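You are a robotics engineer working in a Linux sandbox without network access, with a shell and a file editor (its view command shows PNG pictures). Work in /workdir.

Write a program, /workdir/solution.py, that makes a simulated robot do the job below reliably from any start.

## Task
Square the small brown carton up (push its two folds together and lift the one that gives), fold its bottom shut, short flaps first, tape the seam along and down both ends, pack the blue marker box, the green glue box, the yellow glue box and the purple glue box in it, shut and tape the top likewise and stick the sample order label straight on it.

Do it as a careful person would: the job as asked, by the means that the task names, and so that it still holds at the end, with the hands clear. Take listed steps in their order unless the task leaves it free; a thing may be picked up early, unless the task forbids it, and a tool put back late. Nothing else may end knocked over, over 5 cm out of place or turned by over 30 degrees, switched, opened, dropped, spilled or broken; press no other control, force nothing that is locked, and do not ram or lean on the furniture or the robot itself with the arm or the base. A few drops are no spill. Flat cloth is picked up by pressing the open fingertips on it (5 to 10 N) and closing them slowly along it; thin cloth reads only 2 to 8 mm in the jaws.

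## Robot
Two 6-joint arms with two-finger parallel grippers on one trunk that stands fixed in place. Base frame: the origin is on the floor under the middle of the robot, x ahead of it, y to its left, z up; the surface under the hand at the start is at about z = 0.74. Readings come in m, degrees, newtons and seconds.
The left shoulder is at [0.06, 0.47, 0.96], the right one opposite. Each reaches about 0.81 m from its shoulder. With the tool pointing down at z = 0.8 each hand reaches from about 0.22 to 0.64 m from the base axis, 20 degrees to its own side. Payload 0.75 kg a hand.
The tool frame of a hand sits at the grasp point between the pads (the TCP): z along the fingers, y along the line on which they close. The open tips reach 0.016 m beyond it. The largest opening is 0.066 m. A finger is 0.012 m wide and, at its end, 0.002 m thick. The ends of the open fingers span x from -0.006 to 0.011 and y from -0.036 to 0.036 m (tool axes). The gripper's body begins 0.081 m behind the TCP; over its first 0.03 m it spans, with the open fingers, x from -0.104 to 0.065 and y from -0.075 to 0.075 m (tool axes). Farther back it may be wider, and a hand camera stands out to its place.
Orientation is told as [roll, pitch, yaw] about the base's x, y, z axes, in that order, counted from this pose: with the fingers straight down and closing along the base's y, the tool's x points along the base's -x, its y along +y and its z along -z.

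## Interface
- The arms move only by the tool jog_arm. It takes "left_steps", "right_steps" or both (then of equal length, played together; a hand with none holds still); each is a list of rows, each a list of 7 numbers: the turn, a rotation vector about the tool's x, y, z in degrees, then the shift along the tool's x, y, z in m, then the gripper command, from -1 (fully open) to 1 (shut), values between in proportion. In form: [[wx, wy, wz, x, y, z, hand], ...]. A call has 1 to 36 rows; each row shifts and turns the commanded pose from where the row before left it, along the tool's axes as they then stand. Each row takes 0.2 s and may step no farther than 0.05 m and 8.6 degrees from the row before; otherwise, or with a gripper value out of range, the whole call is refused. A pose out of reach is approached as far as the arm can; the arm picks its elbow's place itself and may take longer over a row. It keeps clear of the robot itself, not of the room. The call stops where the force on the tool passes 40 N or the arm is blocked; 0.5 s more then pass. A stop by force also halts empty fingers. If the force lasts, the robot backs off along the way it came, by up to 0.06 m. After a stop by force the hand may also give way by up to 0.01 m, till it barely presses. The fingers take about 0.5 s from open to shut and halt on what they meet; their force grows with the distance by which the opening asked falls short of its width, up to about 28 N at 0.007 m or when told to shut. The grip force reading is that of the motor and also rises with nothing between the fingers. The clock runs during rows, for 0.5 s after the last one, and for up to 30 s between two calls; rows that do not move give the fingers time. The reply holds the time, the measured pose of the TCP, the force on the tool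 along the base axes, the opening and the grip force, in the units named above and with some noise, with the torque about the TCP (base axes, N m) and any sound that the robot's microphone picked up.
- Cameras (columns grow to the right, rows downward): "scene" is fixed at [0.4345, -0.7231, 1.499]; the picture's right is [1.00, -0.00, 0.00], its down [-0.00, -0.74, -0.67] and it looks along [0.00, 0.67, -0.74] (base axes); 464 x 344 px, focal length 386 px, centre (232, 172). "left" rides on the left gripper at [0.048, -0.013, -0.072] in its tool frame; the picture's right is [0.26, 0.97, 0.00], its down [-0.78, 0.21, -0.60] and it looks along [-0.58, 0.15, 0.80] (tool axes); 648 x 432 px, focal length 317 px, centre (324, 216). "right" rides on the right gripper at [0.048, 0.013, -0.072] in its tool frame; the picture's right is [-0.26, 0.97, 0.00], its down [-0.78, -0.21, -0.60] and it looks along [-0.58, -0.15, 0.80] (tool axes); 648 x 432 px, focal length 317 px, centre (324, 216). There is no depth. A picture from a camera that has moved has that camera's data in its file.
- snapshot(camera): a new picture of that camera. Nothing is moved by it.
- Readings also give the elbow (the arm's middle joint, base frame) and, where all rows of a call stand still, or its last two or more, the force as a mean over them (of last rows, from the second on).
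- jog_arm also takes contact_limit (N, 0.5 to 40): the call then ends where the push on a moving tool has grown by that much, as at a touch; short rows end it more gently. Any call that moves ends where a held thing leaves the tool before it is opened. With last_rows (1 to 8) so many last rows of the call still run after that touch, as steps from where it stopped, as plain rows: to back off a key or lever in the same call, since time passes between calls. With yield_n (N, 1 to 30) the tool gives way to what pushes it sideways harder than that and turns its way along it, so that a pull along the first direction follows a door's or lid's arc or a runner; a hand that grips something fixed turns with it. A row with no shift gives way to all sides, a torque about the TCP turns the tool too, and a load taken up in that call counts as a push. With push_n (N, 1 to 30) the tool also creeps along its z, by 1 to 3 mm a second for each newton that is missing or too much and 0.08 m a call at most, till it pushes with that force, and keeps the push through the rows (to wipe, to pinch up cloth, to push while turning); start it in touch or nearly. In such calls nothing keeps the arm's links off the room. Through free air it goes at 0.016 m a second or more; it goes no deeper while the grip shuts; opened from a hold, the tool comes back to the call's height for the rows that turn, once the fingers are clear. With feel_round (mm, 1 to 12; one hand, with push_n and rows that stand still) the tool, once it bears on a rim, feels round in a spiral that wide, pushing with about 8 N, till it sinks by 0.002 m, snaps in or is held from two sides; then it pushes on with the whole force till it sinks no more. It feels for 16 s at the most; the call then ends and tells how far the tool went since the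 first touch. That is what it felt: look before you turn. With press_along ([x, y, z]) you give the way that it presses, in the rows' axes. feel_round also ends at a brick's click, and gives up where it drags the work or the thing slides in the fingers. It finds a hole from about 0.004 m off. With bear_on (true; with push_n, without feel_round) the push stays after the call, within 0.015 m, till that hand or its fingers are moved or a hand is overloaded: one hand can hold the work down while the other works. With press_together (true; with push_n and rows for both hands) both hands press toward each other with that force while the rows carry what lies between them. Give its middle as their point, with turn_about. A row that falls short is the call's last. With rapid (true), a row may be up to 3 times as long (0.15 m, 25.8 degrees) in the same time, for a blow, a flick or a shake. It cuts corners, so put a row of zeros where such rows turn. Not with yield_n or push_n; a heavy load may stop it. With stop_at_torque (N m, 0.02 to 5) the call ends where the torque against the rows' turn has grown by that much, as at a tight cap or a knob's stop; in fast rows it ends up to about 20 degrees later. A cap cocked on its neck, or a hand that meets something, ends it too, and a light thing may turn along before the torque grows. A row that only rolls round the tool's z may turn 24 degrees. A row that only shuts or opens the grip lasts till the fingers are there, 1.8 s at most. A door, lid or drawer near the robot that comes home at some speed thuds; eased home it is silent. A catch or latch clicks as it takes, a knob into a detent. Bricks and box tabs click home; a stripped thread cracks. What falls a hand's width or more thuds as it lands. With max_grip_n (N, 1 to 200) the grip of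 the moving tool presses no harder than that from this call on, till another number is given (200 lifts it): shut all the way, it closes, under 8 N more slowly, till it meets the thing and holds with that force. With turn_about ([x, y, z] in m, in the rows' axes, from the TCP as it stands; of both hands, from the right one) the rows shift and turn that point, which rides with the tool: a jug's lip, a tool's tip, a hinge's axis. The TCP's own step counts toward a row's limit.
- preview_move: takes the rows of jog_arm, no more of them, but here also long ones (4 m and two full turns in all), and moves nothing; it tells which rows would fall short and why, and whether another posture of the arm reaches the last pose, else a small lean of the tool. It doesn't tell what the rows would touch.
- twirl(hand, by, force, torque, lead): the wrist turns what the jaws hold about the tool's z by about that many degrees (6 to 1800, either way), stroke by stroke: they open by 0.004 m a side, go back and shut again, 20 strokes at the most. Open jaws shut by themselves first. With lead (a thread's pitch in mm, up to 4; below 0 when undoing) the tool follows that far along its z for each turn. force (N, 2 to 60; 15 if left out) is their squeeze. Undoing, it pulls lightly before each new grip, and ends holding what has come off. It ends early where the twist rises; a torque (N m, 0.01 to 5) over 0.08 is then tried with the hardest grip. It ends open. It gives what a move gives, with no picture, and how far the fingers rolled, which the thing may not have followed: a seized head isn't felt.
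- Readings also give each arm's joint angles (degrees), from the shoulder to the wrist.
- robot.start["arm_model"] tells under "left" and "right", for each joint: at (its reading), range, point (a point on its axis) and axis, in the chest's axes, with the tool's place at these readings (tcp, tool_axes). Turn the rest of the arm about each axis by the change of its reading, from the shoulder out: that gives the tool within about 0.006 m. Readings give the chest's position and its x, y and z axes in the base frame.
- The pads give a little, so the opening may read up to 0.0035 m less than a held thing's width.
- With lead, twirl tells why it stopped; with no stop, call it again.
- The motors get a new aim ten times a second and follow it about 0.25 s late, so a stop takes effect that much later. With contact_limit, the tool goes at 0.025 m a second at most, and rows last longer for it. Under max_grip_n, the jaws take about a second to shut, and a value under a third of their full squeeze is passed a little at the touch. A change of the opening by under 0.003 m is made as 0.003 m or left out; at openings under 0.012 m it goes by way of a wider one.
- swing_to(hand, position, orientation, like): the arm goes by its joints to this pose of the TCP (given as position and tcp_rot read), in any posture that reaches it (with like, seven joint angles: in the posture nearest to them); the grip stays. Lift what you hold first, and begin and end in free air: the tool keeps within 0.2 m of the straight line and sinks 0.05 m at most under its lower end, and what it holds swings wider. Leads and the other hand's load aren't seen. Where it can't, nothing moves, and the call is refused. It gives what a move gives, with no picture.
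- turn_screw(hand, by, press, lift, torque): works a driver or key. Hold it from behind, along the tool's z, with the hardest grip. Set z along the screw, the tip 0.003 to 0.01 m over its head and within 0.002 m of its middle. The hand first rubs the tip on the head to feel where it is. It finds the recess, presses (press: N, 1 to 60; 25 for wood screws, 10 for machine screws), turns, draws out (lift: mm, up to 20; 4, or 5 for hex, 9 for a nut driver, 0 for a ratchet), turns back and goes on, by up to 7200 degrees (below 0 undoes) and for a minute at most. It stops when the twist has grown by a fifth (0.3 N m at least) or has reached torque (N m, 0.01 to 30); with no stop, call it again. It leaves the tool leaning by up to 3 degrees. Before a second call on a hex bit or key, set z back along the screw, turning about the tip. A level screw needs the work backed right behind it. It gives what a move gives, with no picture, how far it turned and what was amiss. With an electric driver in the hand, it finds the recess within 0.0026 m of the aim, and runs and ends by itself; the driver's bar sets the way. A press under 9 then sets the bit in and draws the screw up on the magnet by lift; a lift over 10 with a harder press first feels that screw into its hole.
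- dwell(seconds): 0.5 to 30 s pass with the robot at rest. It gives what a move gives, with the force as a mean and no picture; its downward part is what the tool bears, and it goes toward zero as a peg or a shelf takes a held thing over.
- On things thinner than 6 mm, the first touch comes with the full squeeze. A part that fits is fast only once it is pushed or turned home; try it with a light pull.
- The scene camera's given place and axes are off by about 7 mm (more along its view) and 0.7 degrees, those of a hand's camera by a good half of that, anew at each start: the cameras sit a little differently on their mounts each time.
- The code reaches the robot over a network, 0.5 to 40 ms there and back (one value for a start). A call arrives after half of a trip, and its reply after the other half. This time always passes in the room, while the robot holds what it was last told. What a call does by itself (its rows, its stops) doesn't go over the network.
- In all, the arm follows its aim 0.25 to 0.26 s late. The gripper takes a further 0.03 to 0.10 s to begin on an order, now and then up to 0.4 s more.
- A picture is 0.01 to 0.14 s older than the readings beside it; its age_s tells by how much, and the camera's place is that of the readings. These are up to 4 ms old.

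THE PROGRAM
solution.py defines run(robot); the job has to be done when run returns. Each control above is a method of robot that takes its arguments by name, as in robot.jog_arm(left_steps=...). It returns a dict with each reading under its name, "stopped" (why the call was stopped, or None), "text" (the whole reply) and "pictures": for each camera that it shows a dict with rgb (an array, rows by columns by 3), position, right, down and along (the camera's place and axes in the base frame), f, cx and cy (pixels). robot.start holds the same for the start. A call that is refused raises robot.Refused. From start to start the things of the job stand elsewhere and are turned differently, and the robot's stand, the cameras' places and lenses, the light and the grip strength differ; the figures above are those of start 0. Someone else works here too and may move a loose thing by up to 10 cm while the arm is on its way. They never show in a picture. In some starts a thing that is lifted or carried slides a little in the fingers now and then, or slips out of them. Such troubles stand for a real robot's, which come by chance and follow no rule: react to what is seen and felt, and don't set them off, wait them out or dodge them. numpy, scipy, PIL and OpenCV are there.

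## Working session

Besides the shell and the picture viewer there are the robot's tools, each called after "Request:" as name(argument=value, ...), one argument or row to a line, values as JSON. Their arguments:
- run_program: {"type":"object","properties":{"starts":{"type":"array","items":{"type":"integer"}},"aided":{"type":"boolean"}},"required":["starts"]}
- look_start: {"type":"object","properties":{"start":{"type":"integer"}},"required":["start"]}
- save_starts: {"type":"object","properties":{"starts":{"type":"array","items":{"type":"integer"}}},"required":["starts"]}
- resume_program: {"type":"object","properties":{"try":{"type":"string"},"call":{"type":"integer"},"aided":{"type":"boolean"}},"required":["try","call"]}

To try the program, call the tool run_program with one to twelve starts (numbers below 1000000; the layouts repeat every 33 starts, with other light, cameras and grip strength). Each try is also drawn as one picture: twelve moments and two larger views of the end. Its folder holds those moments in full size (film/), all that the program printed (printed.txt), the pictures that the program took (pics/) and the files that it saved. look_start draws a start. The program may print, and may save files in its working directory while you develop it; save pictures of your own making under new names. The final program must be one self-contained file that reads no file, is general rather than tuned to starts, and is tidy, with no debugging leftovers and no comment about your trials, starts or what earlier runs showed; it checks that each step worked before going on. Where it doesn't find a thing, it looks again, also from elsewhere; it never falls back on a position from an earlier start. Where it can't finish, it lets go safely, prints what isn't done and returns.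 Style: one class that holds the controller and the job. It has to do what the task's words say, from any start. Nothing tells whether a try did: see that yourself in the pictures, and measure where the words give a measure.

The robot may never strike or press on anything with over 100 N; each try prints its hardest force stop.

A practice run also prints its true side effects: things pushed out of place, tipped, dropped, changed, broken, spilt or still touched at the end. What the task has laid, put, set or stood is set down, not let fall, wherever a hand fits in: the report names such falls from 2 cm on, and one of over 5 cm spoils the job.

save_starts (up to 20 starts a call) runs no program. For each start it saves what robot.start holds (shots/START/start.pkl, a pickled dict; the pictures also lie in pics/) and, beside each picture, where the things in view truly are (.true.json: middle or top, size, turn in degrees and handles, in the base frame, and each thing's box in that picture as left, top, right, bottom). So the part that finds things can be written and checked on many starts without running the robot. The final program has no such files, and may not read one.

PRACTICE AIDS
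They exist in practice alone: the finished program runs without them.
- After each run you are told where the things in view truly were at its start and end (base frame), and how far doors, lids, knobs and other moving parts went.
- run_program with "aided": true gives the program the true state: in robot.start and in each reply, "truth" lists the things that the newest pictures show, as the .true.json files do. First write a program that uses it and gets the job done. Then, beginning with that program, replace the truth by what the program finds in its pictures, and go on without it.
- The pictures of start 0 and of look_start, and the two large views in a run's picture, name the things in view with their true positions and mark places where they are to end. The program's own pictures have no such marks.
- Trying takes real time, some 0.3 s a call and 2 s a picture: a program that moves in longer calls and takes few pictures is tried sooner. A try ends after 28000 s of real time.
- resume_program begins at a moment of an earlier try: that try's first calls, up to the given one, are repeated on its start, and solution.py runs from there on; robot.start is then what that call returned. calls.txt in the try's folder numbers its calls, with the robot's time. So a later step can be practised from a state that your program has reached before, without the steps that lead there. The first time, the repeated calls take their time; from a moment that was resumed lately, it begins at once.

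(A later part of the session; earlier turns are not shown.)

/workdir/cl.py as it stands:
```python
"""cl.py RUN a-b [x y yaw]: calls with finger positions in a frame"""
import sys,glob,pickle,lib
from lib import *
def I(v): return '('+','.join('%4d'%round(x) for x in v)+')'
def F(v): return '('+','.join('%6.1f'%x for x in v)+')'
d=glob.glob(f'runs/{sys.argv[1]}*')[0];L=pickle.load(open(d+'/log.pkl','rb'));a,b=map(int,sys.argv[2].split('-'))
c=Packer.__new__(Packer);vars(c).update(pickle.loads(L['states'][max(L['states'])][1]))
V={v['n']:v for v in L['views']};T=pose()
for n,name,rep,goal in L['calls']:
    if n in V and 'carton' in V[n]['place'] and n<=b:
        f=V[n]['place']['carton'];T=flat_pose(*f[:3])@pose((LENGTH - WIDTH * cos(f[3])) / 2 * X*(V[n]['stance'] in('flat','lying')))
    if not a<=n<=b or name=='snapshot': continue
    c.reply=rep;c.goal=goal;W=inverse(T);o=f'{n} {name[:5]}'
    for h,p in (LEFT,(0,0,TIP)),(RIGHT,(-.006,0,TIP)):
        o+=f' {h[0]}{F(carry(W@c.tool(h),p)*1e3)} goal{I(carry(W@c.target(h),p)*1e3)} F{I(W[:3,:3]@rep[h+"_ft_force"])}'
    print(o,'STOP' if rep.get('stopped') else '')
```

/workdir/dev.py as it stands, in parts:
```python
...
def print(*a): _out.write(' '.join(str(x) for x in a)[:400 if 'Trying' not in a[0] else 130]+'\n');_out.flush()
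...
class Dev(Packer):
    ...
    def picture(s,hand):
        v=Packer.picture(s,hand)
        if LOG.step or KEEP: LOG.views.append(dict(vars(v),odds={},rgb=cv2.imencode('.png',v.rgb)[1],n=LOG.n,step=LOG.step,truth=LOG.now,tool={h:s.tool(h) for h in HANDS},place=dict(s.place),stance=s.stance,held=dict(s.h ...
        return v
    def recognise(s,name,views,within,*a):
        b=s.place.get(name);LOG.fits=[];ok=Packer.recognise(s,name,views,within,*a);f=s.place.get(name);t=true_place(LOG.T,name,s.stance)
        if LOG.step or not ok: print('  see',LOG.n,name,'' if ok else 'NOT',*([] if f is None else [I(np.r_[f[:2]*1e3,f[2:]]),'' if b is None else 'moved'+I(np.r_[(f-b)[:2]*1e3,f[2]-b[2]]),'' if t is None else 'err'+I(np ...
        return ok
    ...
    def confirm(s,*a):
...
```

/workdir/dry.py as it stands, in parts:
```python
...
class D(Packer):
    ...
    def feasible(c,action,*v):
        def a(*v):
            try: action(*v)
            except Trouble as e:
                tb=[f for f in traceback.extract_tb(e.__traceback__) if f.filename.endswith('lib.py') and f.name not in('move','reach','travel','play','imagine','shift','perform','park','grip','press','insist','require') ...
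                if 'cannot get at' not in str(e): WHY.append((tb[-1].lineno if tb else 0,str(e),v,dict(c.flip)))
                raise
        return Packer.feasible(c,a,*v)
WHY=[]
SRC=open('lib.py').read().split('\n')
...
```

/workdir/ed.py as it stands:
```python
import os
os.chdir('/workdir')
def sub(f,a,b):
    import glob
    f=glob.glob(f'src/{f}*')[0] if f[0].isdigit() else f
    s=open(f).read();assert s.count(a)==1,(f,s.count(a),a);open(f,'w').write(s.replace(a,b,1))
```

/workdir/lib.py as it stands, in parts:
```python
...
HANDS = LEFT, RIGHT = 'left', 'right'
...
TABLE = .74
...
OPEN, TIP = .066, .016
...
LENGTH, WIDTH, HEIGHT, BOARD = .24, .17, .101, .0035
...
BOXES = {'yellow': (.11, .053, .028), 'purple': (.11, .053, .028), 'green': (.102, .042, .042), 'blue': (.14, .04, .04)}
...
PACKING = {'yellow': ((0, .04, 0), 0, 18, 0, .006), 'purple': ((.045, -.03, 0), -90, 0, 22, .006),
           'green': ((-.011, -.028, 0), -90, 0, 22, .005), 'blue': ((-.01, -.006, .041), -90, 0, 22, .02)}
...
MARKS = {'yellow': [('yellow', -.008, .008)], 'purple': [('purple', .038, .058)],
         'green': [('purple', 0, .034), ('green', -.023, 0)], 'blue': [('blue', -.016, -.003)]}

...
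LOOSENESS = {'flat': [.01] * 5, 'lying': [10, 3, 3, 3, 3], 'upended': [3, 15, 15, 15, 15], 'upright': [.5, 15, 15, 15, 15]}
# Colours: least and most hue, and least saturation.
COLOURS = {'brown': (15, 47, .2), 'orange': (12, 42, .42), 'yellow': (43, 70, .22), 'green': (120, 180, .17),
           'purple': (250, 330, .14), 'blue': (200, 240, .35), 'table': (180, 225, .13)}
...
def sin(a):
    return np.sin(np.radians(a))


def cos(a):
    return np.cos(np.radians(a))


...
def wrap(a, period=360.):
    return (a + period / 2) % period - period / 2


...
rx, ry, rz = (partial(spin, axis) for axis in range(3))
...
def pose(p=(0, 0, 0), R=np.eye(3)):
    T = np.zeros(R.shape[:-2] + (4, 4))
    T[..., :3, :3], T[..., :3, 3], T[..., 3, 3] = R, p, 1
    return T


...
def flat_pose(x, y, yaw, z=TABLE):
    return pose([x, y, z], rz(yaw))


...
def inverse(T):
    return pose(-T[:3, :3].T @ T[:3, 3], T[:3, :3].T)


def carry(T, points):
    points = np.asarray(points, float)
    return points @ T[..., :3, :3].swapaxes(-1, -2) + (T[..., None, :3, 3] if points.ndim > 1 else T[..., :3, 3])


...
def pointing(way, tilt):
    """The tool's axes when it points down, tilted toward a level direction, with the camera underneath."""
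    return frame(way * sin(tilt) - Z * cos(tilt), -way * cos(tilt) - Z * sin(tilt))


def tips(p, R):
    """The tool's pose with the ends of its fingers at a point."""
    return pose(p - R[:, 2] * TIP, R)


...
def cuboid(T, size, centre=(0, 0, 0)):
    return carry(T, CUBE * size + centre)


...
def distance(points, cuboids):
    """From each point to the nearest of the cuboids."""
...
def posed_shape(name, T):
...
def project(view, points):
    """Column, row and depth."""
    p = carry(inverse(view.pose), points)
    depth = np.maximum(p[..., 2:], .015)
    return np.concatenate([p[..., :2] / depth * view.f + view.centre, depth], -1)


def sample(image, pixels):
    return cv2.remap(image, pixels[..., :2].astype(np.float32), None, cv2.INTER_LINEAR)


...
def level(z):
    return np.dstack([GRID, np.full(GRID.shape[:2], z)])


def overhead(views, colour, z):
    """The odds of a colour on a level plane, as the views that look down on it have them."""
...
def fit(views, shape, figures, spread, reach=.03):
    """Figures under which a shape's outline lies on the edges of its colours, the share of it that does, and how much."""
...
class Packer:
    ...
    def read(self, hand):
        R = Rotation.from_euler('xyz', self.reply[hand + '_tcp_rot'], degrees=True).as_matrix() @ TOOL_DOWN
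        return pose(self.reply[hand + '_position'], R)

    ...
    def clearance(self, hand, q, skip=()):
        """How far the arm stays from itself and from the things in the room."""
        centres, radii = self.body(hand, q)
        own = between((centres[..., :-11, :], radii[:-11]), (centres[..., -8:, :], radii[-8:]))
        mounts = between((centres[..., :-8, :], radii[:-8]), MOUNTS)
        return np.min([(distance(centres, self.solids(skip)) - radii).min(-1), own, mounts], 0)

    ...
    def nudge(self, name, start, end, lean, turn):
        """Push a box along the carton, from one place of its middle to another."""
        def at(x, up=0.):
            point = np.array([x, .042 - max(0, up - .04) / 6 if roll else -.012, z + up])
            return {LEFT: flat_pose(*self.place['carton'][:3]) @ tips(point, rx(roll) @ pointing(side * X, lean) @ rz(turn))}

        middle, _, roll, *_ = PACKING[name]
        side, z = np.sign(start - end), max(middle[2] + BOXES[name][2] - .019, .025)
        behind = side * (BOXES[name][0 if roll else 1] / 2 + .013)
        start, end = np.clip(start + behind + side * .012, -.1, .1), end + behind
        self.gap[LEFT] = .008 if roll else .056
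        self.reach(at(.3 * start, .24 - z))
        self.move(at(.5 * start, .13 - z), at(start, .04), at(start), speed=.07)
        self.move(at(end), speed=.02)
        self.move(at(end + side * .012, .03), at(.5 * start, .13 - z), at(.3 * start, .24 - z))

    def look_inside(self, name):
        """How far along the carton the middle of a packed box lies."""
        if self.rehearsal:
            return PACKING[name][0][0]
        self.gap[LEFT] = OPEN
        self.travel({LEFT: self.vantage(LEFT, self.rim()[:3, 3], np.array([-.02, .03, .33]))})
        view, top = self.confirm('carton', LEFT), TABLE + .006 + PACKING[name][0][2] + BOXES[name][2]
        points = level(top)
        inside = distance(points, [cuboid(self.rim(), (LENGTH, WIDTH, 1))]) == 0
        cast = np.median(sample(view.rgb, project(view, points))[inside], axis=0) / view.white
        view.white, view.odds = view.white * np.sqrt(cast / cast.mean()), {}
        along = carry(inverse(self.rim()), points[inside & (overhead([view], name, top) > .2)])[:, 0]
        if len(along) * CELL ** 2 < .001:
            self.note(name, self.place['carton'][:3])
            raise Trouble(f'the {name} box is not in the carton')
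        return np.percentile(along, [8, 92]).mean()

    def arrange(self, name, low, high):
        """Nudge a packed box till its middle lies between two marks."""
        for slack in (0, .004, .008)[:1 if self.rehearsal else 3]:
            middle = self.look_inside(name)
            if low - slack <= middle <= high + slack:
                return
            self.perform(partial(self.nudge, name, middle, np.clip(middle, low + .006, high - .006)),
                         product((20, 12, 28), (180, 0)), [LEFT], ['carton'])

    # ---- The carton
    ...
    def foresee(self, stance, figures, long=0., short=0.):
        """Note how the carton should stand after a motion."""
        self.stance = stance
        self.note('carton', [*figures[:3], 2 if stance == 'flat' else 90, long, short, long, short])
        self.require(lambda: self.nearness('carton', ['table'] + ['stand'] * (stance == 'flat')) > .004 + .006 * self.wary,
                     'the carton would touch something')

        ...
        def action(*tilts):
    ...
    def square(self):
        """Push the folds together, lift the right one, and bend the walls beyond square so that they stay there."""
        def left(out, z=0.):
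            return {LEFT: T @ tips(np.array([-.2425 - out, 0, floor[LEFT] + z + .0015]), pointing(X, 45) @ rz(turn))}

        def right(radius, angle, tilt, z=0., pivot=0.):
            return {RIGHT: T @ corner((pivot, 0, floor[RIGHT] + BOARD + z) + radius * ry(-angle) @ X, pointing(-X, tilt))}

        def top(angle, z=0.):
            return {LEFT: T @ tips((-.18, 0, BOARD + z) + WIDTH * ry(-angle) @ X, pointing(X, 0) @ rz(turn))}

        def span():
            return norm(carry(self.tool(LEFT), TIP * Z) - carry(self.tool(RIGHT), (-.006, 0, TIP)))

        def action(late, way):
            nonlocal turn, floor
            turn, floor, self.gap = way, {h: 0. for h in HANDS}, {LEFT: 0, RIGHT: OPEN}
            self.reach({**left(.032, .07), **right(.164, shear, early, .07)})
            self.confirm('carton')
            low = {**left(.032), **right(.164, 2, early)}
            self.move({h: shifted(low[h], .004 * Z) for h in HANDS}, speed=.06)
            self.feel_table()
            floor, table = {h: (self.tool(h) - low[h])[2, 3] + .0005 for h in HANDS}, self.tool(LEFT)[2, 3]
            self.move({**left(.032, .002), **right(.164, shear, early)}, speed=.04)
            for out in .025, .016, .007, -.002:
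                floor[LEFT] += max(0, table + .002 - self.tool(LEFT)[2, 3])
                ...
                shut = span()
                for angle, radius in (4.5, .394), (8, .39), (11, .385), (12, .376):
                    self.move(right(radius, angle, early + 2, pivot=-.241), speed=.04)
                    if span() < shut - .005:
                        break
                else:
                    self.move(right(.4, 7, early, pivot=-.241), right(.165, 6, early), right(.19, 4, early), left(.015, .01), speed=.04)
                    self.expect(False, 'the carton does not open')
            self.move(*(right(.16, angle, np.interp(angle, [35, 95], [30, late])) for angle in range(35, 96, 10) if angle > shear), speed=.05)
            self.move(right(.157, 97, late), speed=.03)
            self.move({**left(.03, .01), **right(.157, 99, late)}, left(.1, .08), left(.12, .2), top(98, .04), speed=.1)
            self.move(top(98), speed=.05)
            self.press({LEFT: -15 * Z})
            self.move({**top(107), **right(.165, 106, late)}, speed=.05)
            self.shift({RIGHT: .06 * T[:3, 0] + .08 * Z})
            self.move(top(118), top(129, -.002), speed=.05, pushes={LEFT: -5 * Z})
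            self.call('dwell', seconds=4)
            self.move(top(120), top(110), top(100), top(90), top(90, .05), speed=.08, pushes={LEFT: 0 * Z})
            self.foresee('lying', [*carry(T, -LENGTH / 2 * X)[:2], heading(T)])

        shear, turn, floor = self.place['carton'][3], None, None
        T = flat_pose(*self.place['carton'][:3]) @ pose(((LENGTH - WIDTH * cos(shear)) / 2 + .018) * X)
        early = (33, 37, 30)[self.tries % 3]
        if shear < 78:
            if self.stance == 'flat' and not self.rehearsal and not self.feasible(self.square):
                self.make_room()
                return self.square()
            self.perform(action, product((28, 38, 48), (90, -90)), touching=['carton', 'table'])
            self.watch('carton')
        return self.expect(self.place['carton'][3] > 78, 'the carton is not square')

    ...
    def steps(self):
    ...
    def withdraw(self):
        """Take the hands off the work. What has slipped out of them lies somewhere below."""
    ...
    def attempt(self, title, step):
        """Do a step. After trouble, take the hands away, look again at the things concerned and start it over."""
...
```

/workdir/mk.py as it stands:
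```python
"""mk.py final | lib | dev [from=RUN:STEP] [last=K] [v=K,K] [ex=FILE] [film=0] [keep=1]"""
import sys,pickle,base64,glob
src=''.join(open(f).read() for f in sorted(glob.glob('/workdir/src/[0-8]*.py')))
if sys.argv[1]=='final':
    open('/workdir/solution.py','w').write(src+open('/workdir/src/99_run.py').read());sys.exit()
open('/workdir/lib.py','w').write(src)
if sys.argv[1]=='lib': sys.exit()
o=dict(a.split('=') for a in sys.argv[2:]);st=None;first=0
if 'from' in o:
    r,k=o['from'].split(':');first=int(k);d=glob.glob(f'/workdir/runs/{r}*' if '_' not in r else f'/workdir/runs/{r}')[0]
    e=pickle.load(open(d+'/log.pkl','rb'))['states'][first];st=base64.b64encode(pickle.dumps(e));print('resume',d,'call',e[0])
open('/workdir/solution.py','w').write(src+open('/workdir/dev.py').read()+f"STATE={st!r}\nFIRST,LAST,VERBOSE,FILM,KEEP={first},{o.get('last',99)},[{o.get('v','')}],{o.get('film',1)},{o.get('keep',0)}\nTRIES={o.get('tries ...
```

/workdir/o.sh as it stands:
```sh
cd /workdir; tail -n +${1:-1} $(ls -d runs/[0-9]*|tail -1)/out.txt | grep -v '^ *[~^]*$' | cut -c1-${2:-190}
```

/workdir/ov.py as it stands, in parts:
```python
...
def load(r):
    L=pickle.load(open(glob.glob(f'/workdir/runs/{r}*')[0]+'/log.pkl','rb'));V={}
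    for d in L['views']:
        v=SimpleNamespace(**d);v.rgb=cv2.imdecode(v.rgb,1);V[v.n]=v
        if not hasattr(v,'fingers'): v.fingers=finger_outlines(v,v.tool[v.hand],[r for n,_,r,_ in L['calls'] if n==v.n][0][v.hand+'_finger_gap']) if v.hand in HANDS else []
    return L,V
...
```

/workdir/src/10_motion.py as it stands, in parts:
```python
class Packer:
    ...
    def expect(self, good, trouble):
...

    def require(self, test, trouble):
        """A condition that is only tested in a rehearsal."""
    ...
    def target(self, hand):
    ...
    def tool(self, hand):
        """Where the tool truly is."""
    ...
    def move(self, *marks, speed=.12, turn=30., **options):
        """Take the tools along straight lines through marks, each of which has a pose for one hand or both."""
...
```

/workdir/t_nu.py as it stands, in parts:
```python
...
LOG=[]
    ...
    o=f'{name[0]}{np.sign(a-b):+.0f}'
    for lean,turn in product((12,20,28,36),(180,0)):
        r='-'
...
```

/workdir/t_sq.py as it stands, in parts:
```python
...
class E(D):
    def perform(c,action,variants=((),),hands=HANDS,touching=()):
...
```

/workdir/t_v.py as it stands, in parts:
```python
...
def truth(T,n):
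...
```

```bash
cd /workdir && python3 - <<'E'
from ed import *
sub('00',"'green': (120, 180, .17)","'green': (120, 180, .23)")
sub('00',"[('purple', 0, .034), ('green', -.023, 0)], 'blue': [('blue', -.016, -.003)]}","[('purple', 0, .034), ('green', -.024, 0)], 'blue': [('blue', -.014, .003)]}")
sub('40','''        """Push a box along the carton, from one place of its middle to another."""
        def at(x, up=0.):
            point = np.array([x, .042 - max(0, up - .04) / 6 if roll else -.012, z + up])''','''        """Push a box along the carton, from one place of its middle to another. The fingers' taper meets its upper edge."""
        def at(x, up=0.):
            point = np.array([x, .042 - max(0, up - .04) / 6 if roll else -.008, z + up])''')
sub('40','''        side, z = np.sign(start - end), max(middle[2] + BOXES[name][2] - .019, .025)
        behind = side * (BOXES[name][0 if roll else 1] / 2 + .013)
''','''        side, z = np.sign(start - end), middle[2] + BOXES[name][2] - .005
        behind = side * (BOXES[name][0 if roll else 1] / 2 + .006 + .012 * sin(lean + 17) / cos(lean + 17))
''')
sub('40','''        self.move(at(.5 * start, .13 - z), at(start, .04), at(start), speed=.07)
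        self.move(at(end), speed=.02)
''','''        self.move(at(.5 * start, .13 - z), at(start, .04))
        for x in start, end:
            self.move(at(x), speed=.03)
            self.require(lambda: self.clearance(LEFT, self.goal[LEFT]) > -.003, 'the hand would touch the carton')
            self.expect(self.tool(LEFT)[2, 3] < self.target(LEFT)[2, 3] + .009, 'the fingers do not get behind the box')
''')
sub('40','''        for slack in (0, .004, .008)[:1 if self.rehearsal else 3]:
            middle = self.look_inside(name)
            if low - slack <= middle <= high + slack:
                return
            self.perform(partial(self.nudge, name, middle, np.clip(middle, low + .006, high - .006)),
                         product((20, 12, 28), (180, 0)), [LEFT], ['carton'])
''','''        for _ in range(1 if self.rehearsal else 3):
            middle, slack = self.look_inside(name), .002 * (self.failures['arrange', name] // 3)
            if low - slack <= middle <= high + slack:
                return
            self.failures['arrange', name] += 1
            self.perform(partial(self.nudge, name, middle, np.clip(middle, low + .006, high - .006)),
                         product((20, 12, 28, 0, -8, 34), (180, 0)), [LEFT], ['carton'])
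        self.expect(False, f'the {name} box does not get into its place')
''')
sub('50','''        def action(late, way):
            nonlocal turn, floor
            turn, floor, self.gap = way, {h: 0. for h in HANDS}, {LEFT: 0, RIGHT: OPEN}
''','''        def action(late, slide, way):
            nonlocal T, turn, floor
            T, turn, floor, self.gap = start, way, {h: 0. for h in HANDS}, {LEFT: 0, RIGHT: OPEN}
''')
sub('50','''            self.move(*(right(.16, angle, np.interp(angle, [35, 95], [30, late])) for angle in range(35, 96, 10) if angle > shear), speed=.05)
''','''            marks, foot = [], inverse(T) @ self.target(LEFT)
            for angle in range(max(35, 10 * int(shear / 10) + 15), 96, 10):
                T = start @ pose(np.interp(angle, [25, 65], [0, slide]) * X)
                marks.append({LEFT: T @ foot, **right(.16, angle, np.interp(angle, [35, 95], [30, late]))})
            self.move(*marks, speed=.05)
''')
sub('50','''        shear, turn, floor = self.place['carton'][3], None, None
        T = flat_pose(''','''        shear, T, turn, floor = self.place['carton'][3], None, None, None
        start = flat_pose(''')
sub('50','''product((28, 38, 48), (90, -90)), touching''','''product((28, 36), (0, .03, .06), (90, -90)), touching''')
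sub('50','''"""Push the folds together, lift the right one, and bend the walls beyond square so that they stay there."""''','''"""Push the folds together, lift the right one, and bend the walls beyond square so that they stay there.

        Where the right arm would not reach, the left hand slides the carton toward it on the way.
        """''')
E
grep -n "failures" src/*.py | cut -c1-150; python3 mk.py lib; sed -i 's/product((12,20,28,36),(180,0))/product((20,12,28,0,-8,34),(180,0))/' t_nu.py; python3 t_nu.py | head -16; OMP_NUM_THREADS=1 python3 t_sq.py 2 5 20 28 7 0 18 26
```

```text
src/10_motion.py:39:        self.doubtful, self.alarms, self.failures = set(), set(), Counter()
src/20_plan.py:65:        variants = sorted(enumerate(variants), key=lambda pair: self.failures[name, pair[0]] // 2)
src/20_plan.py:71:                    self.failures[name, k] += 1
src/20_plan.py:73:                    self.failures[name, k] -= 1
src/40_boxes.py:202:            middle, slack = self.look_inside(name), .002 * (self.failures['arrange', name] // 3)
src/40_boxes.py:205:            self.failures['arrange', name] += 1
src/80_job.py:43:        self.doubtful, self.alarms, self.failures = set(), set(), Counter()
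p+1 20/180:2@12   20/0:-      12/180:-      12/0:-      28/180:0@12   28/0:0@9    0/180:-      0/0:-      -8/180:-      -8/0:-      34/180:-1@12  34/0:-1@9  
p-1 20/180:-      20/0:-      12/180:-      12/0:-      28/180:-      28/0:-      0/180:4@9    0/0:4@12   -8/180:4@9    -8/0:-      34/180:-      34/0:-     
b+1 20/180:12@16  20/0:19@9   12/180:20@12  12/0:20@9   28/180:-2@16  28/0:17@9   0/180:-      0/0:-      -8/180:-      -8/0:-      34/180:-      34/0:15@9  
b-1 20/180:-      20/0:-      12/180:-      12/0:-      28/180:-      28/0:-      0/180:19@13  0/0:6@16   -8/180:4@13   -8/0:-      34/180:-      34/0:-     
g-1 20/180:-      20/0:-      12/180:-      12/0:-      28/180:-      28/0:-      0/180:-      0/0:-      -8/180:-      -8/0:-      34/180:-      34/0:-     
y+1 20/180:6@9    20/0:-      12/180:-      12/0:-      28/180:3@9    28/0:3@12   0/180:-      0/0:-      -8/180:-      -8/0:-      34/180:0@9    34/0:0@12  
y-1 20/180:-      20/0:-      12/180:-      12/0:-      28/180:-      28/0:-      0/180:-      0/0:-      -8/180:-      -8/0:-      34/180:-      34/0:-     

p+1 20/180:2@12   20/0:-      12/180:-      12/0:-      28/180:0@12   28/0:0@9    0/180:-      0/0:-      -8/180:-      -8/0:-      34/180:-1@12  34/0:-1@9  
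p-1 20/180:-      20/0:-      12/180:-      12/0:-      28/180:-      28/0:-      0/180:4@9    0/0:4@12   -8/180:4@9    -8/0:-      34/180:-      34/0:-     
b+1 20/180:12@16  20/0:19@9   12/180:20@12  12/0:20@9   28/180:-2@16  28/0:17@9   0/180:-      0/0:-      -8/180:-      -8/0:-      34/180:-      34/0:15@9  
b-1 20/180:-      20/0:-      12/180:-      12/0:-      28/180:-      28/0:-      0/180:19@13  0/0:6@16   -8/180:4@13   -8/0:-      34/180:-      34/0:-     
g-1 20/180:-      20/0:-      12/180:-      12/0:-      28/180:-      28/0:-      0/180:-      0/0:-      -8/180:-      -8/0:-      34/180:-      34/0:-     
y+1 20/180:6@9    20/0:-      12/180:-      12/0:-      28/180:3@9    28/0:3@12   0/180:-      0/0:-      -8/180:-      -8/0:-      34/180:0@9    34/0:0@12  
y-1 20/180:-      20/0:-      12/180:-      12/0:-      28/180:-      28/0:-      0/180:-      0/0:-      -8/180:-      -8/0:-      34/180:-      34/0:-     

 2 from [  0.35  -0.02 -77.  ] at [  0.39   0.09 -72.  ] (28, 0, -90) (0.05, 20, 0.365, 0) feeder [ 0.38 -0.29 -8.  ] gun [ 0.42 -0.47 -9.  ] edge 0.10
 5 from [  0.37  -0.01 -75.  ] at [  0.47   0.05 -72.  ] (36, 0.03, -90) (0.025, 27, 0.365, 0) feeder [ 0.38 -0.28  4.  ] gun [ 0.48 -0.48 17.  ] edge 0.19
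20 from [  0.38   0.03 -89.  ] at [  0.41   0.15 -80.  ] (28, 0.06, -90) (0.05, 20, 0.365, 0) feeder [ 0.36 -0.25 -3.  ] gun [ 0.41 -0.4  -3.  ] edge 0.19
28 from [  0.36  -0.06 -85.  ] at [  0.41   0.03 -72.  ] (28, 0, -90) (0.05, 20, 0.365, 0) feeder [  0.37  -0.33 -14.  ] gun [ 0.45 -0.58  0.  ] edge 0.18
 7 from [  0.38   0.04 -90.  ] at [   0.39    0.07 -100.  ] (28, 0, -90) (0.05, 20, 0.365, 0) feeder [ 0.48 -0.26  0.  ] gun [ 0.39 -0.4  10.  ] edge 0.12
 0 from [  0.32  -0.12 -93.  ] at [  0.41  -0.03 -90.  ] (28, 0, -90) (0.05, 20, 0.365, 0) feeder [ 0.51 -0.39  8.  ] gun [ 0.4  -0.56  4.  ] edge 0.12
18 from [   0.43   -0.17 -108.  ] at [  0.43  -0.05 -90.  ] (28, 0, -90) (0.025, 27, 0.365, 0) feeder [  0.59  -0.38 -35.  ] gun [  0.56  -0.59 -11.  ] edge 0.24
26 from [  0.49  -0.13 -84.  ] at [  0.49  -0.01 -90.  ] (28, 0, -90) (0, 27, 0.385, 0) feeder [ 0.64 -0.39 11.  ] gun [ 0.53 -0.53  2.  ] edge 0.34
```

```bash
cd /workdir && cat > t_nu2.py <<'E'
import dry
from dry import *
c=D(18);c.world={k:v for k,v in c.world.items() if k in('table','stand')};c.foresee('upright',np.array((.38,.025,-25)),-19,-19);c.touching=['carton']
for name,a,b in ('green',-.03,-.018),('yellow',-.012,-.002):
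    for lean,turn in product((0,4,8,12,20),(180,0)):
        c.flip={LEFT:0};WHY.clear();ok=c.feasible(c.nudge,name,a,b,lean,turn)
        print(name,lean,turn,ok,[(SRC[w[0]-1].strip()[:30],w[1]) for w in WHY])
E
python3 t_nu2.py
```

```text
green 0 180 False [('self.require(lambda: self.clea', 'the hand would touch the carton')]
green 0 0 False [('self.require(lambda: self.clea', 'the hand would touch the carton')]
green 4 180 True []
green 4 0 False [('self.reach(at(.3 * start, .24 ', 'the left arm would touch something {}')]
green 8 180 False [('self.reach(at(.3 * start, .24 ', 'the left arm would come to its limits [ 55.  55.  14.   4. 118.  32.]')]
green 8 0 False [('self.reach(at(.3 * start, .24 ', 'the left arm would come to its limits [  55.   55.   14.    4.  118. -148.]')]
green 12 180 False [('self.reach(at(.3 * start, .24 ', 'the place is out of reach')]
green 12 0 False [('self.reach(at(.3 * start, .24 ', 'the place is out of reach')]
green 20 180 False [('self.reach(at(.3 * start, .24 ', 'the place is out of reach')]
green 20 0 False [('self.reach(at(.3 * start, .24 ', 'the place is out of reach')]
yellow 0 180 False [('self.require(lambda: self.clea', 'the hand would touch the carton')]
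yellow 0 0 False [('self.reach(at(.3 * start, .24 ', 'the left arm would touch something {}')]
yellow 4 180 False [('self.reach(at(.3 * start, .24 ', 'the place is out of reach')]
yellow 4 0 False [('self.reach(at(.3 * start, .24 ', 'the place is out of reach')]
yellow 8 180 False [('self.reach(at(.3 * start, .24 ', 'the place is out of reach')]
yellow 8 0 False [('self.reach(at(.3 * start, .24 ', 'the place is out of reach')]
yellow 12 180 False [('self.reach(at(.3 * start, .24 ', 'the place is out of reach')]
yellow 12 0 False [('self.reach(at(.3 * start, .24 ', 'the place is out of reach')]
yellow 20 180 False [('self.reach(at(.3 * start, .24 ', 'the place is out of reach')]
yellow 20 0 False [('self.reach(at(.3 * start, .24 ', 'the place is out of reach')]
```

```bash
cd /workdir && python3 - <<'E'
from ed import *
sub('40','''            return {LEFT: flat_pose(*self.place['carton'][:3]) @ tips(point, rx(roll) @ pointing(side * X, lean) @ rz(turn))}
''','''            R = rx(roll) @ pointing(side * X, lean - (side < 0) * 100 * max(0, up - .04)) @ rz(turn)
            return {LEFT: flat_pose(*self.place['carton'][:3]) @ tips(point, R)}
''')
sub('40','product((20, 12, 28, 0, -8, 34), (180, 0))','product((20, 12, 28, 6, 0, 34), (180, 0))')
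E
python3 mk.py lib; sed -i 's/product((20,12,28,0,-8,34),(180,0))/product((20,12,28,6,0,34),(180,0))/' t_nu.py; python3 t_nu.py | sed -n '9,23p'; cat > ex/n1.py <<'E'
# exercise nudges both ways
def job(c):
    c.tries=0;LOG.step=13
    def n(name,aim):
        try:
            m=c.look_inside(name);print('aim',name,aim)
            c.perform(partial(c.nudge,name,m,aim),product((20,12,28,6,0,34),(180,0)),[LEFT],['carton'])
        except Trouble as e: print('Trying to x:',e);c.withdraw()
    n('purple',.028);n('green',-.012);n('purple',.028);c.look_inside('green')
    c.attempt('pack the blue box',c.steps()['pack the blue box'])
    n('blue',-.002);n('blue',-.012);n('blue',-.005);n('blue',-.009);c.look_inside('blue')
    c.attempt('fold the short top flaps',c.steps()['fold the short top flaps'])
E
python3 mk.py dev from=112_start117:13 ex=ex/n1.py
```

```text
p+1 20/180:2@12   20/0:-      12/180:-      12/0:-      28/180:0@12   28/0:0@9    6/180:-      6/0:-      0/180:-      0/0:-      34/180:-1@12  34/0:-1@9  
p-1 20/180:-      20/0:-      12/180:-      12/0:3@12   28/180:-      28/0:-      6/180:0@16   6/0:4@12   0/180:4@9    0/0:4@12   34/180:-      34/0:-     
b+1 20/180:12@16  20/0:19@9   12/180:20@12  12/0:20@9   28/180:-2@16  28/0:17@9   6/180:21@12  6/0:21@9   0/180:-      0/0:-      34/180:-      34/0:15@9  
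b-1 20/180:-      20/0:-      12/180:20@9   12/0:20@12  28/180:-      28/0:-      6/180:21@9   6/0:17@16  0/180:19@14  0/0:6@16   34/180:-      34/0:-     
g-1 20/180:6@9    20/0:6@12   12/180:8@9    12/0:-      28/180:-      28/0:-      6/180:7@13   6/0:-      0/180:-      0/0:-      34/180:-      34/0:-     
y+1 20/180:6@9    20/0:-      12/180:-      12/0:-      28/180:3@9    28/0:3@12   6/180:-      6/0:-      0/180:-      0/0:-      34/180:0@9    34/0:0@12  
y-1 20/180:6@12   20/0:-      12/180:-      12/0:-      28/180:-      28/0:-      6/180:-      6/0:-      0/180:-      0/0:-      34/180:-      34/0:-     

p+1 20/180:2@12   20/0:-      12/180:-      12/0:-      28/180:0@12   28/0:0@9    6/180:-      6/0:-      0/180:-      0/0:-      34/180:-1@12  34/0:-1@9  
p-1 20/180:-      20/0:-      12/180:-      12/0:3@12   28/180:-      28/0:-      6/180:0@16   6/0:4@12   0/180:4@9    0/0:4@12   34/180:-      34/0:-     
b+1 20/180:12@16  20/0:19@9   12/180:20@12  12/0:20@9   28/180:-2@16  28/0:17@9   6/180:21@12  6/0:21@9   0/180:-      0/0:-      34/180:-      34/0:15@9  
b-1 20/180:-      20/0:-      12/180:20@9   12/0:20@12  28/180:-      28/0:-      6/180:21@9   6/0:17@16  0/180:19@13  0/0:6@16   34/180:-      34/0:-     
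g-1 20/180:6@9    20/0:-      12/180:8@9    12/0:-      28/180:-      28/0:-      6/180:7@14   6/0:-      0/180:-      0/0:-      34/180:-      34/0:-     
y+1 20/180:6@9    20/0:-      12/180:-      12/0:-      28/180:3@9    28/0:3@12   6/180:-      6/0:-      0/180:-      0/0:-      34/180:0@9    34/0:0@12  
y-1 20/180:6@12   20/0:-      12/180:-      12/0:-      28/180:-      28/0:-      6/180:-      6/0:-      0/180:-      0/0:-      34/180:-      34/0:-     
resume /workdir/runs/112_start117 call 422
```

Request:
resume_program(
  try="112_start117",
  call=422,
  aided=true,
)

```text
start 117: the program ran to its end; ended at 993 s after 100 calls; force stops 0; side effects: none; picture: runs/113_start117/film.png
truly, at the start (base frame, m): small brown carton middle [0.458, -0.087, 0.742], turned -108.0 degrees; blue marker box middle [0.487, 0.144, 0.76], turned -14.0 degrees; small brown carton inside top [0.415, -0.074, 0.828], turned -108.0 degrees; green glue box middle [0.5, 0.256, 0.761], turned 5.0 degrees; yellow glue box middle [0.329, 0.15, 0.754], turned -118.0 degrees; purple glue box middle [0.327, 0.3, 0.754], turned 59.0 degrees; sample order label middle [0.59, -0.379, 0.815], turned -125.0 degrees; small brown carton back bottom flap middle [0.317, -0.22, 0.752], turned to 0.0 degrees (shut 90.0, open 0.0); small brown carton back wall middle [0.406, -0.249, 0.752], turned to 178.0 degrees (shut 90.0, open 0.0); small brown carton front bottom flap middle [0.369, -0.059, 0.742], turned to 0.0 degrees (shut 90.0, open 0.0); small brown carton left bottom flap middle [0.383, -0.026, 0.749], turned to 0.0 degrees (shut 90.0, open 0.0); small brown carton left wall middle [0.469, -0.054, 0.749], turned to 2.0 degrees (shut 90.0,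 open 0.0); small brown carton back top flap middle [0.495, -0.278, 0.752], turned to 0.0 degrees (shut 90.0, open 0.0); small brown carton front top flap middle [0.547, -0.116, 0.742], turned to 0.0 degrees (shut 90.0, open 0.0); small brown carton left top flap middle [0.554, -0.081, 0.749], turned to 0.0 degrees (shut 90.0, open 0.0); label feeder middle [0.612, -0.394, 0.777], turned -125.0 degrees
truly, at the end (base frame, m): small brown carton middle [0.335, -0.132, 0.792], turned 158.0 degrees; blue marker box middle [0.355, -0.054, 0.806], turned -110.0 degrees; small brown carton inside top [0.366, -0.051, 0.748], turned 158.0 degrees; yellow glue box middle [0.382, 0.006, 0.761], turned 158.0 degrees; purple glue box middle [0.386, -0.09, 0.761], turned 70.0 degrees; sample order label middle [0.59, -0.379, 0.815], turned -125.0 degrees; small brown carton front top flap middle [0.329, -0.145, 0.884], turned to -19.5 degrees (shut 90.0, open 0.0); small brown carton back top flap middle [0.398, 0.045, 0.884], turned to -19.6 degrees (shut 90.0, open 0.0); small brown carton right top flap middle [0.29, -0.019, 0.829], turned to 103.5 degrees (shut 90.0, open 0.0); small brown carton back wall middle [0.392, 0.032, 0.792], turned to 92.3 degrees (shut 90.0, open 0.0); small brown carton left top flap middle [0.437, -0.081, 0.829], turned to 104.0 degrees (shut 90.0, open 0.0); small brown carton right wall middle [0.25, -0.005, 0.792], turned to 87.7 degrees (shut 90.0, open 0.0); small brown carton left wall middle [0.477, -0.094, 0.792], turned to 87.7 degrees (shut 90.0, open 0.0); small brown carton right bottom flap middle [0.291, -0.02, 0.746], turned to 89.9 degrees (shut 90.0, open 0.0); small brown carton left bottom flap middle [0.436, -0.08, 0.746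], turned to 89.9 degrees (shut 90.0, open 0.0)
truly, parts that move: small brown carton back bottom flap turns from 90 (shut) to 0 (open) degrees: 0 at the start, 0 to 90.6 on the way, 90.2 at the end; small brown carton back wall turns from 90 (shut) to 0 (open) degrees: 178 at the start, 46.1 to 178 on the way, 92.3 at the end; small brown carton front bottom flap turns from 90 (shut) to 0 (open) degrees: 0 at the start, 0 to 90.6 on the way, 90.2 at the end; small brown carton left bottom flap turns from 90 (shut) to 0 (open) degrees: 0 at the start, 0 to 172 on the way, 89.9 at the end; small brown carton left wall turns from 90 (shut) to 0 (open) degrees: 2 at the start, 2 to 133.9 on the way, 87.7 at the end; small brown carton back top flap turns from 90 (shut) to 0 (open) degrees: 0 at the start, -39.8 to 2.4 on the way, -19.6 at the end; small brown carton front top flap turns from 90 (shut) to 0 (open) degrees: 0 at the start, -39.6 to 3.3 on the way, -19.5 at the end; small brown carton left top flap turns from 90 (shut) to 0 (open) degrees: 0 at the start, -39.7 to 172 on the way, 104 at the end
```

```bash
cd /workdir && ./o.sh | grep -v conf | cut -c1-150
```

```text
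  inside p=53 y(-2,59,22,0,0) p(50,-30,21,-89,0) g(-11,-27,25,-86,0)
aim purple 0.028
  do nudge [28, 180] [0]
  inside g=-19 y(-2,59,21,0,0) p(34,-29,21,-88,0) g(-13,-28,25,-88,0)
aim green -0.012
  do nudge [12, 180] [0]
  inside p=33 y(-2,59,21,0,0) p(36,-29,21,-88,0) g(-11,-28,25,-88,0)
aim purple 0.028
  do nudge [20, 0] [0]
Trying to x: the fingers do not get behind the box
  inside g=-17 y(-2,59,21,0,0) p(36,-29,21,-88,0) g(-11,-28,25,-88,0)
== 13 pack the blue box n453 t857
  do pick [0, 22, 0] [0]
  inspect 463 (0,1,1,0,0,0) 0.99 113 
  do lower [0, 0] [0]
  inspect 466 (1,0,1,0,0,0) 0.97 87 
  inside b=-9 y(-2,59,21,0,0) p(36,-29,21,-88,0) g(-11,-28,25,-88,0) b(-4,-7,66,-88,0)
[475] end B(333,-46,792) y153 t90 BB90 BT-20 FB90 FT-20 LT3 LW88 RB90 RT-20 
  inside b=-9 y(-2,59,21,0,0) p(36,-29,21,-88,0) g(-11,-28,25,-88,0) b(-4,-7,66,-88,0)
aim blue -0.002
  do nudge [12, 180] [0]
  inside b=-8 y(-2,59,21,0,0) p(36,-29,21,-88,0) g(-11,-28,25,-88,0) b(-3,-7,66,-88,0)
aim blue -0.012
  do nudge [20, 180] [0]
  inside b=-11 y(-2,59,21,0,0) p(36,-29,21,-88,0) g(-11,-28,25,-88,0) b(-5,-7,66,-88,0)
aim blue -0.005
  do nudge [12, 180] [0]
  inside b=-11 y(-2,59,21,0,0) p(36,-29,21,-88,0) g(-11,-28,25,-88,0) b(-5,-7,66,-88,0)
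aim blue -0.009
  do nudge [12, 180] [0]
  inside b=-11 y(-2,59,21,0,0) p(36,-29,21,-88,0) g(-11,-28,25,-88,0) b(-5,-7,66,-88,0)
== 14 fold the short top flaps n507 t964
  do action [0, 18] [0, 0]
  see 520 carton  (371,-49,-21,91,-20,100,-19,100) moved(1,1,-1) err(8,1,1) 0.97 349
[522] end B(335,-132,792) y158 t90 BT-20 FT-20 LB90 LT104 LW88 RB90 RT104 
time 993.0 calls 522
```

```bash
cd /workdir && python3 cl.py 113_start117 423-452 | cut -c1-76;  python3 cl.py 113_start117 476-506 | cut -c1-76; grep conf runs/113_start117/out.txt | head -20 | tr '\n' ';'
```

```text
423 jog_a l( 371.8,  62.8,1070.2) goal( 374,  64,1072) F(   7,  -6,   3) r( 
425 jog_a l(  29.2, -10.8, 239.4) goal(  30,  -8, 240) F(   1,  -1,   3) r( 
426 jog_a l(  29.1, -11.3, 239.3) goal(  30,  -8, 240) F(   1,   1,   1) r( 
427 jog_a l(  97.7,  -9.9,  62.7) goal( 100,  -8,  63) F(  -7,   3,   2) r( 
428 jog_a l(  99.5,  -9.6,  22.9) goal( 100,  -8,  23) F(   2,  -1,   1) r( 
429 jog_a l(  72.5,  -9.4,  22.6) goal(  73,  -8,  23) F(   8,  -3,  -1) r( 
430 jog_a l(  28.1, -10.8, 236.4) goal(  30,  -8, 240) F(   0,   0,  -3) r( 
431 jog_a l( -21.6,  23.3, 325.6) goal( -21,  25, 326) F(   3,  -1,   0) r( 
432 jog_a l( -25.5,  24.2, 332.0) goal( -25,  26, 333) F(   3,   0,  -2) r( 
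434 jog_a l( -20.9,  -9.2, 239.1) goal( -19,  -8, 240) F(  -7,   5,  -2) r( 
435 jog_a l( -65.6, -10.6,  75.3) goal( -65,  -8,  77) F(  -1,   0,   2) r( 
436 jog_a l( -66.2, -10.8,  35.1) goal( -65,  -8,  37) F(   2,   1,   1) r( 
437 jog_a l( -46.9,  -9.9,  35.5) goal( -46,  -8,  37) F(  -9,   4,   2) r( 
438 jog_a l( -22.5,  -9.2, 237.0) goal( -19,  -8, 240) F(   3,  -2,  -2) r( 
439 jog_a l( -20.6,  23.7, 330.5) goal( -21,  26, 333) F(   7,  -3,   2) r( 
441 jog_a l(  23.6,  -8.9, 237.1) goal(  26,  -8, 240) F(  -3,   1,   0) r( 
442 jog_a l(  86.6, -11.3,  63.5) goal(  86,  -8,  63) F(  -8,   5,   1) r( 
443 jog_a l(  94.9, -11.9,  44.6) goal(  86,  -8,  23) F(   3,  -2,  12) r( 
444 jog_a l(  96.0, -10.5,  44.3) goal(  86,  -8,  23) F(   0,  -1,  14) r( 
445 jog_a l(  96.0, -10.5,  44.3) goal(  86,  -8,  23) F(   0,   0,  14) r( 
446 jog_a l(  77.4,  -9.9,  51.4) goal(  80,  -8,  57) F(   8,  -3,  -3) r( 
447 jog_a l(  76.9, -11.4,  91.7) goal(  80,  -8,  97) F(   0,   0,  -3) r( 
448 jog_a l(  76.3, -10.6, 130.7) goal(  80,  -8, 137) F(   0,   0,  -3) r( 
449 jog_a l(  76.7, -10.7, 131.7) goal(  80,  -8, 137) F(   0,   0,  -3) r( 
450 jog_a l(  76.8, -11.2, 132.7) goal(  80,  -8, 137) F(   1,  -1,  -3) r( 
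451 jog_a l(  76.9, -11.3, 133.6) goal(  80,  -8, 137) F(   0,   0,  -2) r( 
452 jog_a l( -22.9,  24.4, 329.0) goal( -21,  26, 333) F(   3,  -2,   0) r( 
476 jog_a l( -27.0,  22.2, 332.5) goal( -25,  26, 332) F(   0,   0,  -4) r( 
478 jog_a l( -18.2, -11.1, 238.4) goal( -16,  -8, 240) F(  -8,   4,  -3) r( 
479 jog_a l( -55.0,  -9.9, 112.8) goal( -54,  -8, 116) F(  10,  -5,   0) r( 
480 jog_a l( -56.1, -10.2,  75.5) goal( -54,  -8,  76) F(   1,  -2,   2) r( 
481 jog_a l( -36.8, -10.3,  75.0) goal( -35,  -8,  76) F(  -8,   4,   0) r( 
482 jog_a l( -18.7,  -9.8, 235.9) goal( -16,  -8, 240) F(   2,  -2,  -1) r( 
483 jog_a l( -23.2,  24.2, 330.5) goal( -21,  27, 333) F(   8,  -3,   2) r( 
485 jog_a l(   8.7, -10.7, 238.2) goal(  12,  -8, 240) F(   1,   0,   2) r( 
486 jog_a l(   8.7, -10.7, 237.8) goal(  12,  -8, 240) F(  -1,   0,   2) r( 
487 jog_a l(  36.9, -10.6, 115.2) goal(  39,  -8, 116) F(  -6,   2,   0) r( 
488 jog_a l(  37.2,  -9.4,  75.1) goal(  39,  -8,  76) F(   2,  -1,   2) r( 
489 jog_a l(  21.6, -10.6,  73.8) goal(  23,  -8,  76) F(   8,  -3,  -2) r( 
490 jog_a l(   9.2, -11.5, 237.6) goal(  12,  -8, 240) F(   0,   1,  -3) r( 
491 jog_a l( -26.4,  22.6, 327.0) goal( -24,  25, 329) F(   7,  -2,   2) r( 
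492 jog_a l( -27.3,  23.0, 329.8) goal( -25,  26, 333) F(   7,  -3,   2) r( 
494 jog_a l( -19.8, -10.4, 238.2) goal( -17,  -8, 240) F(  -9,   5,  -4) r( 
495 jog_a l( -57.0, -10.8, 110.5) goal( -55,  -8, 116) F(   8,  -4,  -1) r( 
496 jog_a l( -59.1, -11.2,  75.6) goal( -55,  -8,  76) F(   2,  -1,   2) r( 
497 jog_a l( -40.7,  -9.2,  74.7) goal( -38,  -8,  76) F(  -7,   3,   1) r( 
498 jog_a l( -20.0, -11.0, 236.3) goal( -17,  -8, 240) F(   0,   0,  -3) r( 
499 jog_a l( -23.3,  24.4, 329.3) goal( -21,  26, 333) F(   8,  -3,   3) r( 
501 jog_a l( -20.4,  -9.7, 238.7) goal( -17,  -8, 240) F(  -8,   6,  -3) r( 
502 jog_a l( -58.4,  -9.4, 111.6) goal( -56,  -8, 116) F(   9,  -5,   0) r( 
503 jog_a l( -58.1, -10.1,  75.6) goal( -56,  -8,  76) F(   2,   0,   2) r( 
504 jog_a l( -44.2,  -9.1,  75.0) goal( -42,  -8,  76) F(  -9,   4,  -1) r( 
505 jog_a l( -19.6,  -9.2, 238.6) goal( -17,  -8, 240) F(  -1,   1,  -2) r( 
506 jog_a l( -23.7,  25.1, 330.7) goal( -21,  26, 333) F(   8,  -3,   3) r( 
  conf 424 carton (0,-1,0) 95 29;  conf 433 carton (-6,2,-1) 56 26;  conf 440 carton (-7,3,0) 88 31;  conf 453 carton (-7,3,-1) 87 30;  conf 456 blue (0,3,-1) 68 0;  conf 459 blue (0,0,0) 101 0;  conf 467 carton (-8,3,-1) 48 12;  conf 474 carton (-5,2,-1) 55 26;  conf 477 carton (-5,1,-1) 54 28;  conf 484 carton (-7,3,0) 88 31;  conf 493 carton (-6,2,-1) 53 26;  conf 500 carton (-7,3,-1) 89 30;  conf 507 carton (-7,3,0) 89 32;  conf 510 carton (-6,2,-1) 82 0;
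```

```bash
cd /workdir && cat > t_in.py <<'E'
"""how well look_inside measures, with the carton's flaps held or free"""
import glob,pickle,lib,re
from lib import *
from ov import load
R=[]
for d in sorted(glob.glob('runs/*_start*'))[-48:]:
    try: L,V=load(d[5:]);out=open(d+'/out.txt').read()
    except Exception as e: continue
    for n,name in re.findall(r'conf (\d+) carton [^\n]*\n  inside (\w)=',out):
        v=V[int(n)];name=[b for b in BOXES if b[0]==name][0]
        t=[t for k,t in v.truth.items() if k.startswith(name) and k.endswith('box')];W=[v.truth.get('small brown carton'+k) for k in('',' back wall')]
        if not t or None in W: continue
        c=(np.array(W[0]['centre'])+W[1]['centre'])/2;tu=carry(inverse(flat_pose(c[0],c[1],wrap(W[0]['yaw'],180))),t[0]['centre'])[0]
        row=[]
        for k in 10,1:
            v.odds={};w=v.white;sp=np.array([.03,.03,15]+LOOSENESS['upright']);sp[3:]/=k
            f=fit([v],partial(carton_shape,'upright'),v.place['carton'],sp,.02 if k==10 else .03);fig=f.figures if f.share>(.8 if k==10 else .65) else v.place['carton']
            rim=flat_pose(*fig[:3],.84);top=TABLE+.006+PACKING[name][0][2]+BOXES[name][2];P=level(top);ins=distance(P,[cuboid(rim,(LENGTH,WIDTH,1))])==0
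            cast=np.median(sample(v.rgb,project(v,P))[ins],axis=0)/w;v.white,v.odds=w*np.sqrt(cast/cast.mean()),{}
            a=carry(inverse(rim),P[ins&(overhead([v],name,top)>.2)])[:,0];u=np.percentile(a,[8,92]).mean() if len(a)>40 else np.nan
            (x,y,yaw),F=PACKING[name][0][:2]+(PACKING[name][1],),flat_pose(*fig[:3],top-BOXES[name][2])
            g=fit([v],lambda f:posed_shape(name,F@flat_pose(*f,0)),np.array([u,y+.015*(name=='yellow'),yaw]),np.array([.01,.01,4]),.012)
            v.white=w;row+=[(u-tu)*1e3,(g.figures[0]-tu)*1e3,f.share]
        R.append((name,*row))
for name in BOXES:
    A=np.array([r[1:] for r in R if r[0]==name]);print(name,len(A),*['%s %.1f±%.1f max%.0f'%(k,np.nanmean(A[:,i]),np.nanstd(A[:,i]),np.nanmax(np.abs(A[:,i]))) for k,i in(('held',0),('fit',1),('free',3),('fit',4))],'share min %.2f %.2f'%(A[:,2].min(),A[:,5].min()))
E
OMP_NUM_THREADS=1 python3 t_in.py 2>&1 | tail
```

```text
yellow 20 held 1.8±2.5 max6 fit 2.3±1.4 max5 free 2.8±2.4 max6 fit 3.4±1.4 max5 share min 0.70 0.92
purple 42 held 0.6±1.6 max3 fit 1.9±1.6 max5 free 1.4±1.9 max5 fit 2.7±1.8 max6 share min 0.69 0.93
green 14 held -1.1±2.2 max6 fit -1.2±2.4 max6 free 0.9±1.9 max4 fit 0.8±1.6 max4 share min 0.67 0.88
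blue 23 held -1.2±3.0 max6 fit -0.9±3.0 max5 free 1.5±2.1 max5 fit 1.8±2.4 max6 share min 0.65 0.74
```

```bash
cd /workdir && python3 - <<'E'
from ed import *
sub('40','''        view, top = self.confirm('carton', LEFT), TABLE + .006 + PACKING[name][0][2] + BOXES[name][2]
''','''        view, top = self.picture(LEFT), TABLE + .006 + PACKING[name][0][2] + BOXES[name][2]
        self.doubtful.add('carton')
        self.expect(self.recognise('carton', [view], 0, .55), 'the carton is not where it was')
''')
sub('40','product((20, 12, 28, 6, 0, 34), (180, 0))','[(lean, turn) for turn in (180, 0) for lean in (12, 20, 28, 6, 34)]')
sub('40','''        self.move(at(.5 * start, .13 - z), at(start, .04))
''','''        self.move(at(.5 * start, .13 - z), at(start, .04), speed=.08)
''')
E
python3 - <<'E'
s=open('/workdir/dev.py').read()
s=s.replace("if LOG.step or not ok: print('  see'","if (LOG.step and (within or name!='carton')) or not ok: print('  see'")
open('/workdir/dev.py','w').write(s)
E
python3 mk.py lib; OMP_NUM_THREADS=1 python3 dry.py 20 5 | tail -4; python3 mk.py dev tries=6
```

```text
20 0.41,0.15,-80 0.37,-0.05,-20 0.37,-0.05,-20 g p b slideturn the [  0.38   0.06 -25.  ] Ttape the topr8 ok 59s
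 5 0.47,0.05,-72 0.37,-0.05,-20 0.37,-0.05,-20 g(180,-30,0,0) y g ok 49s
ok
```

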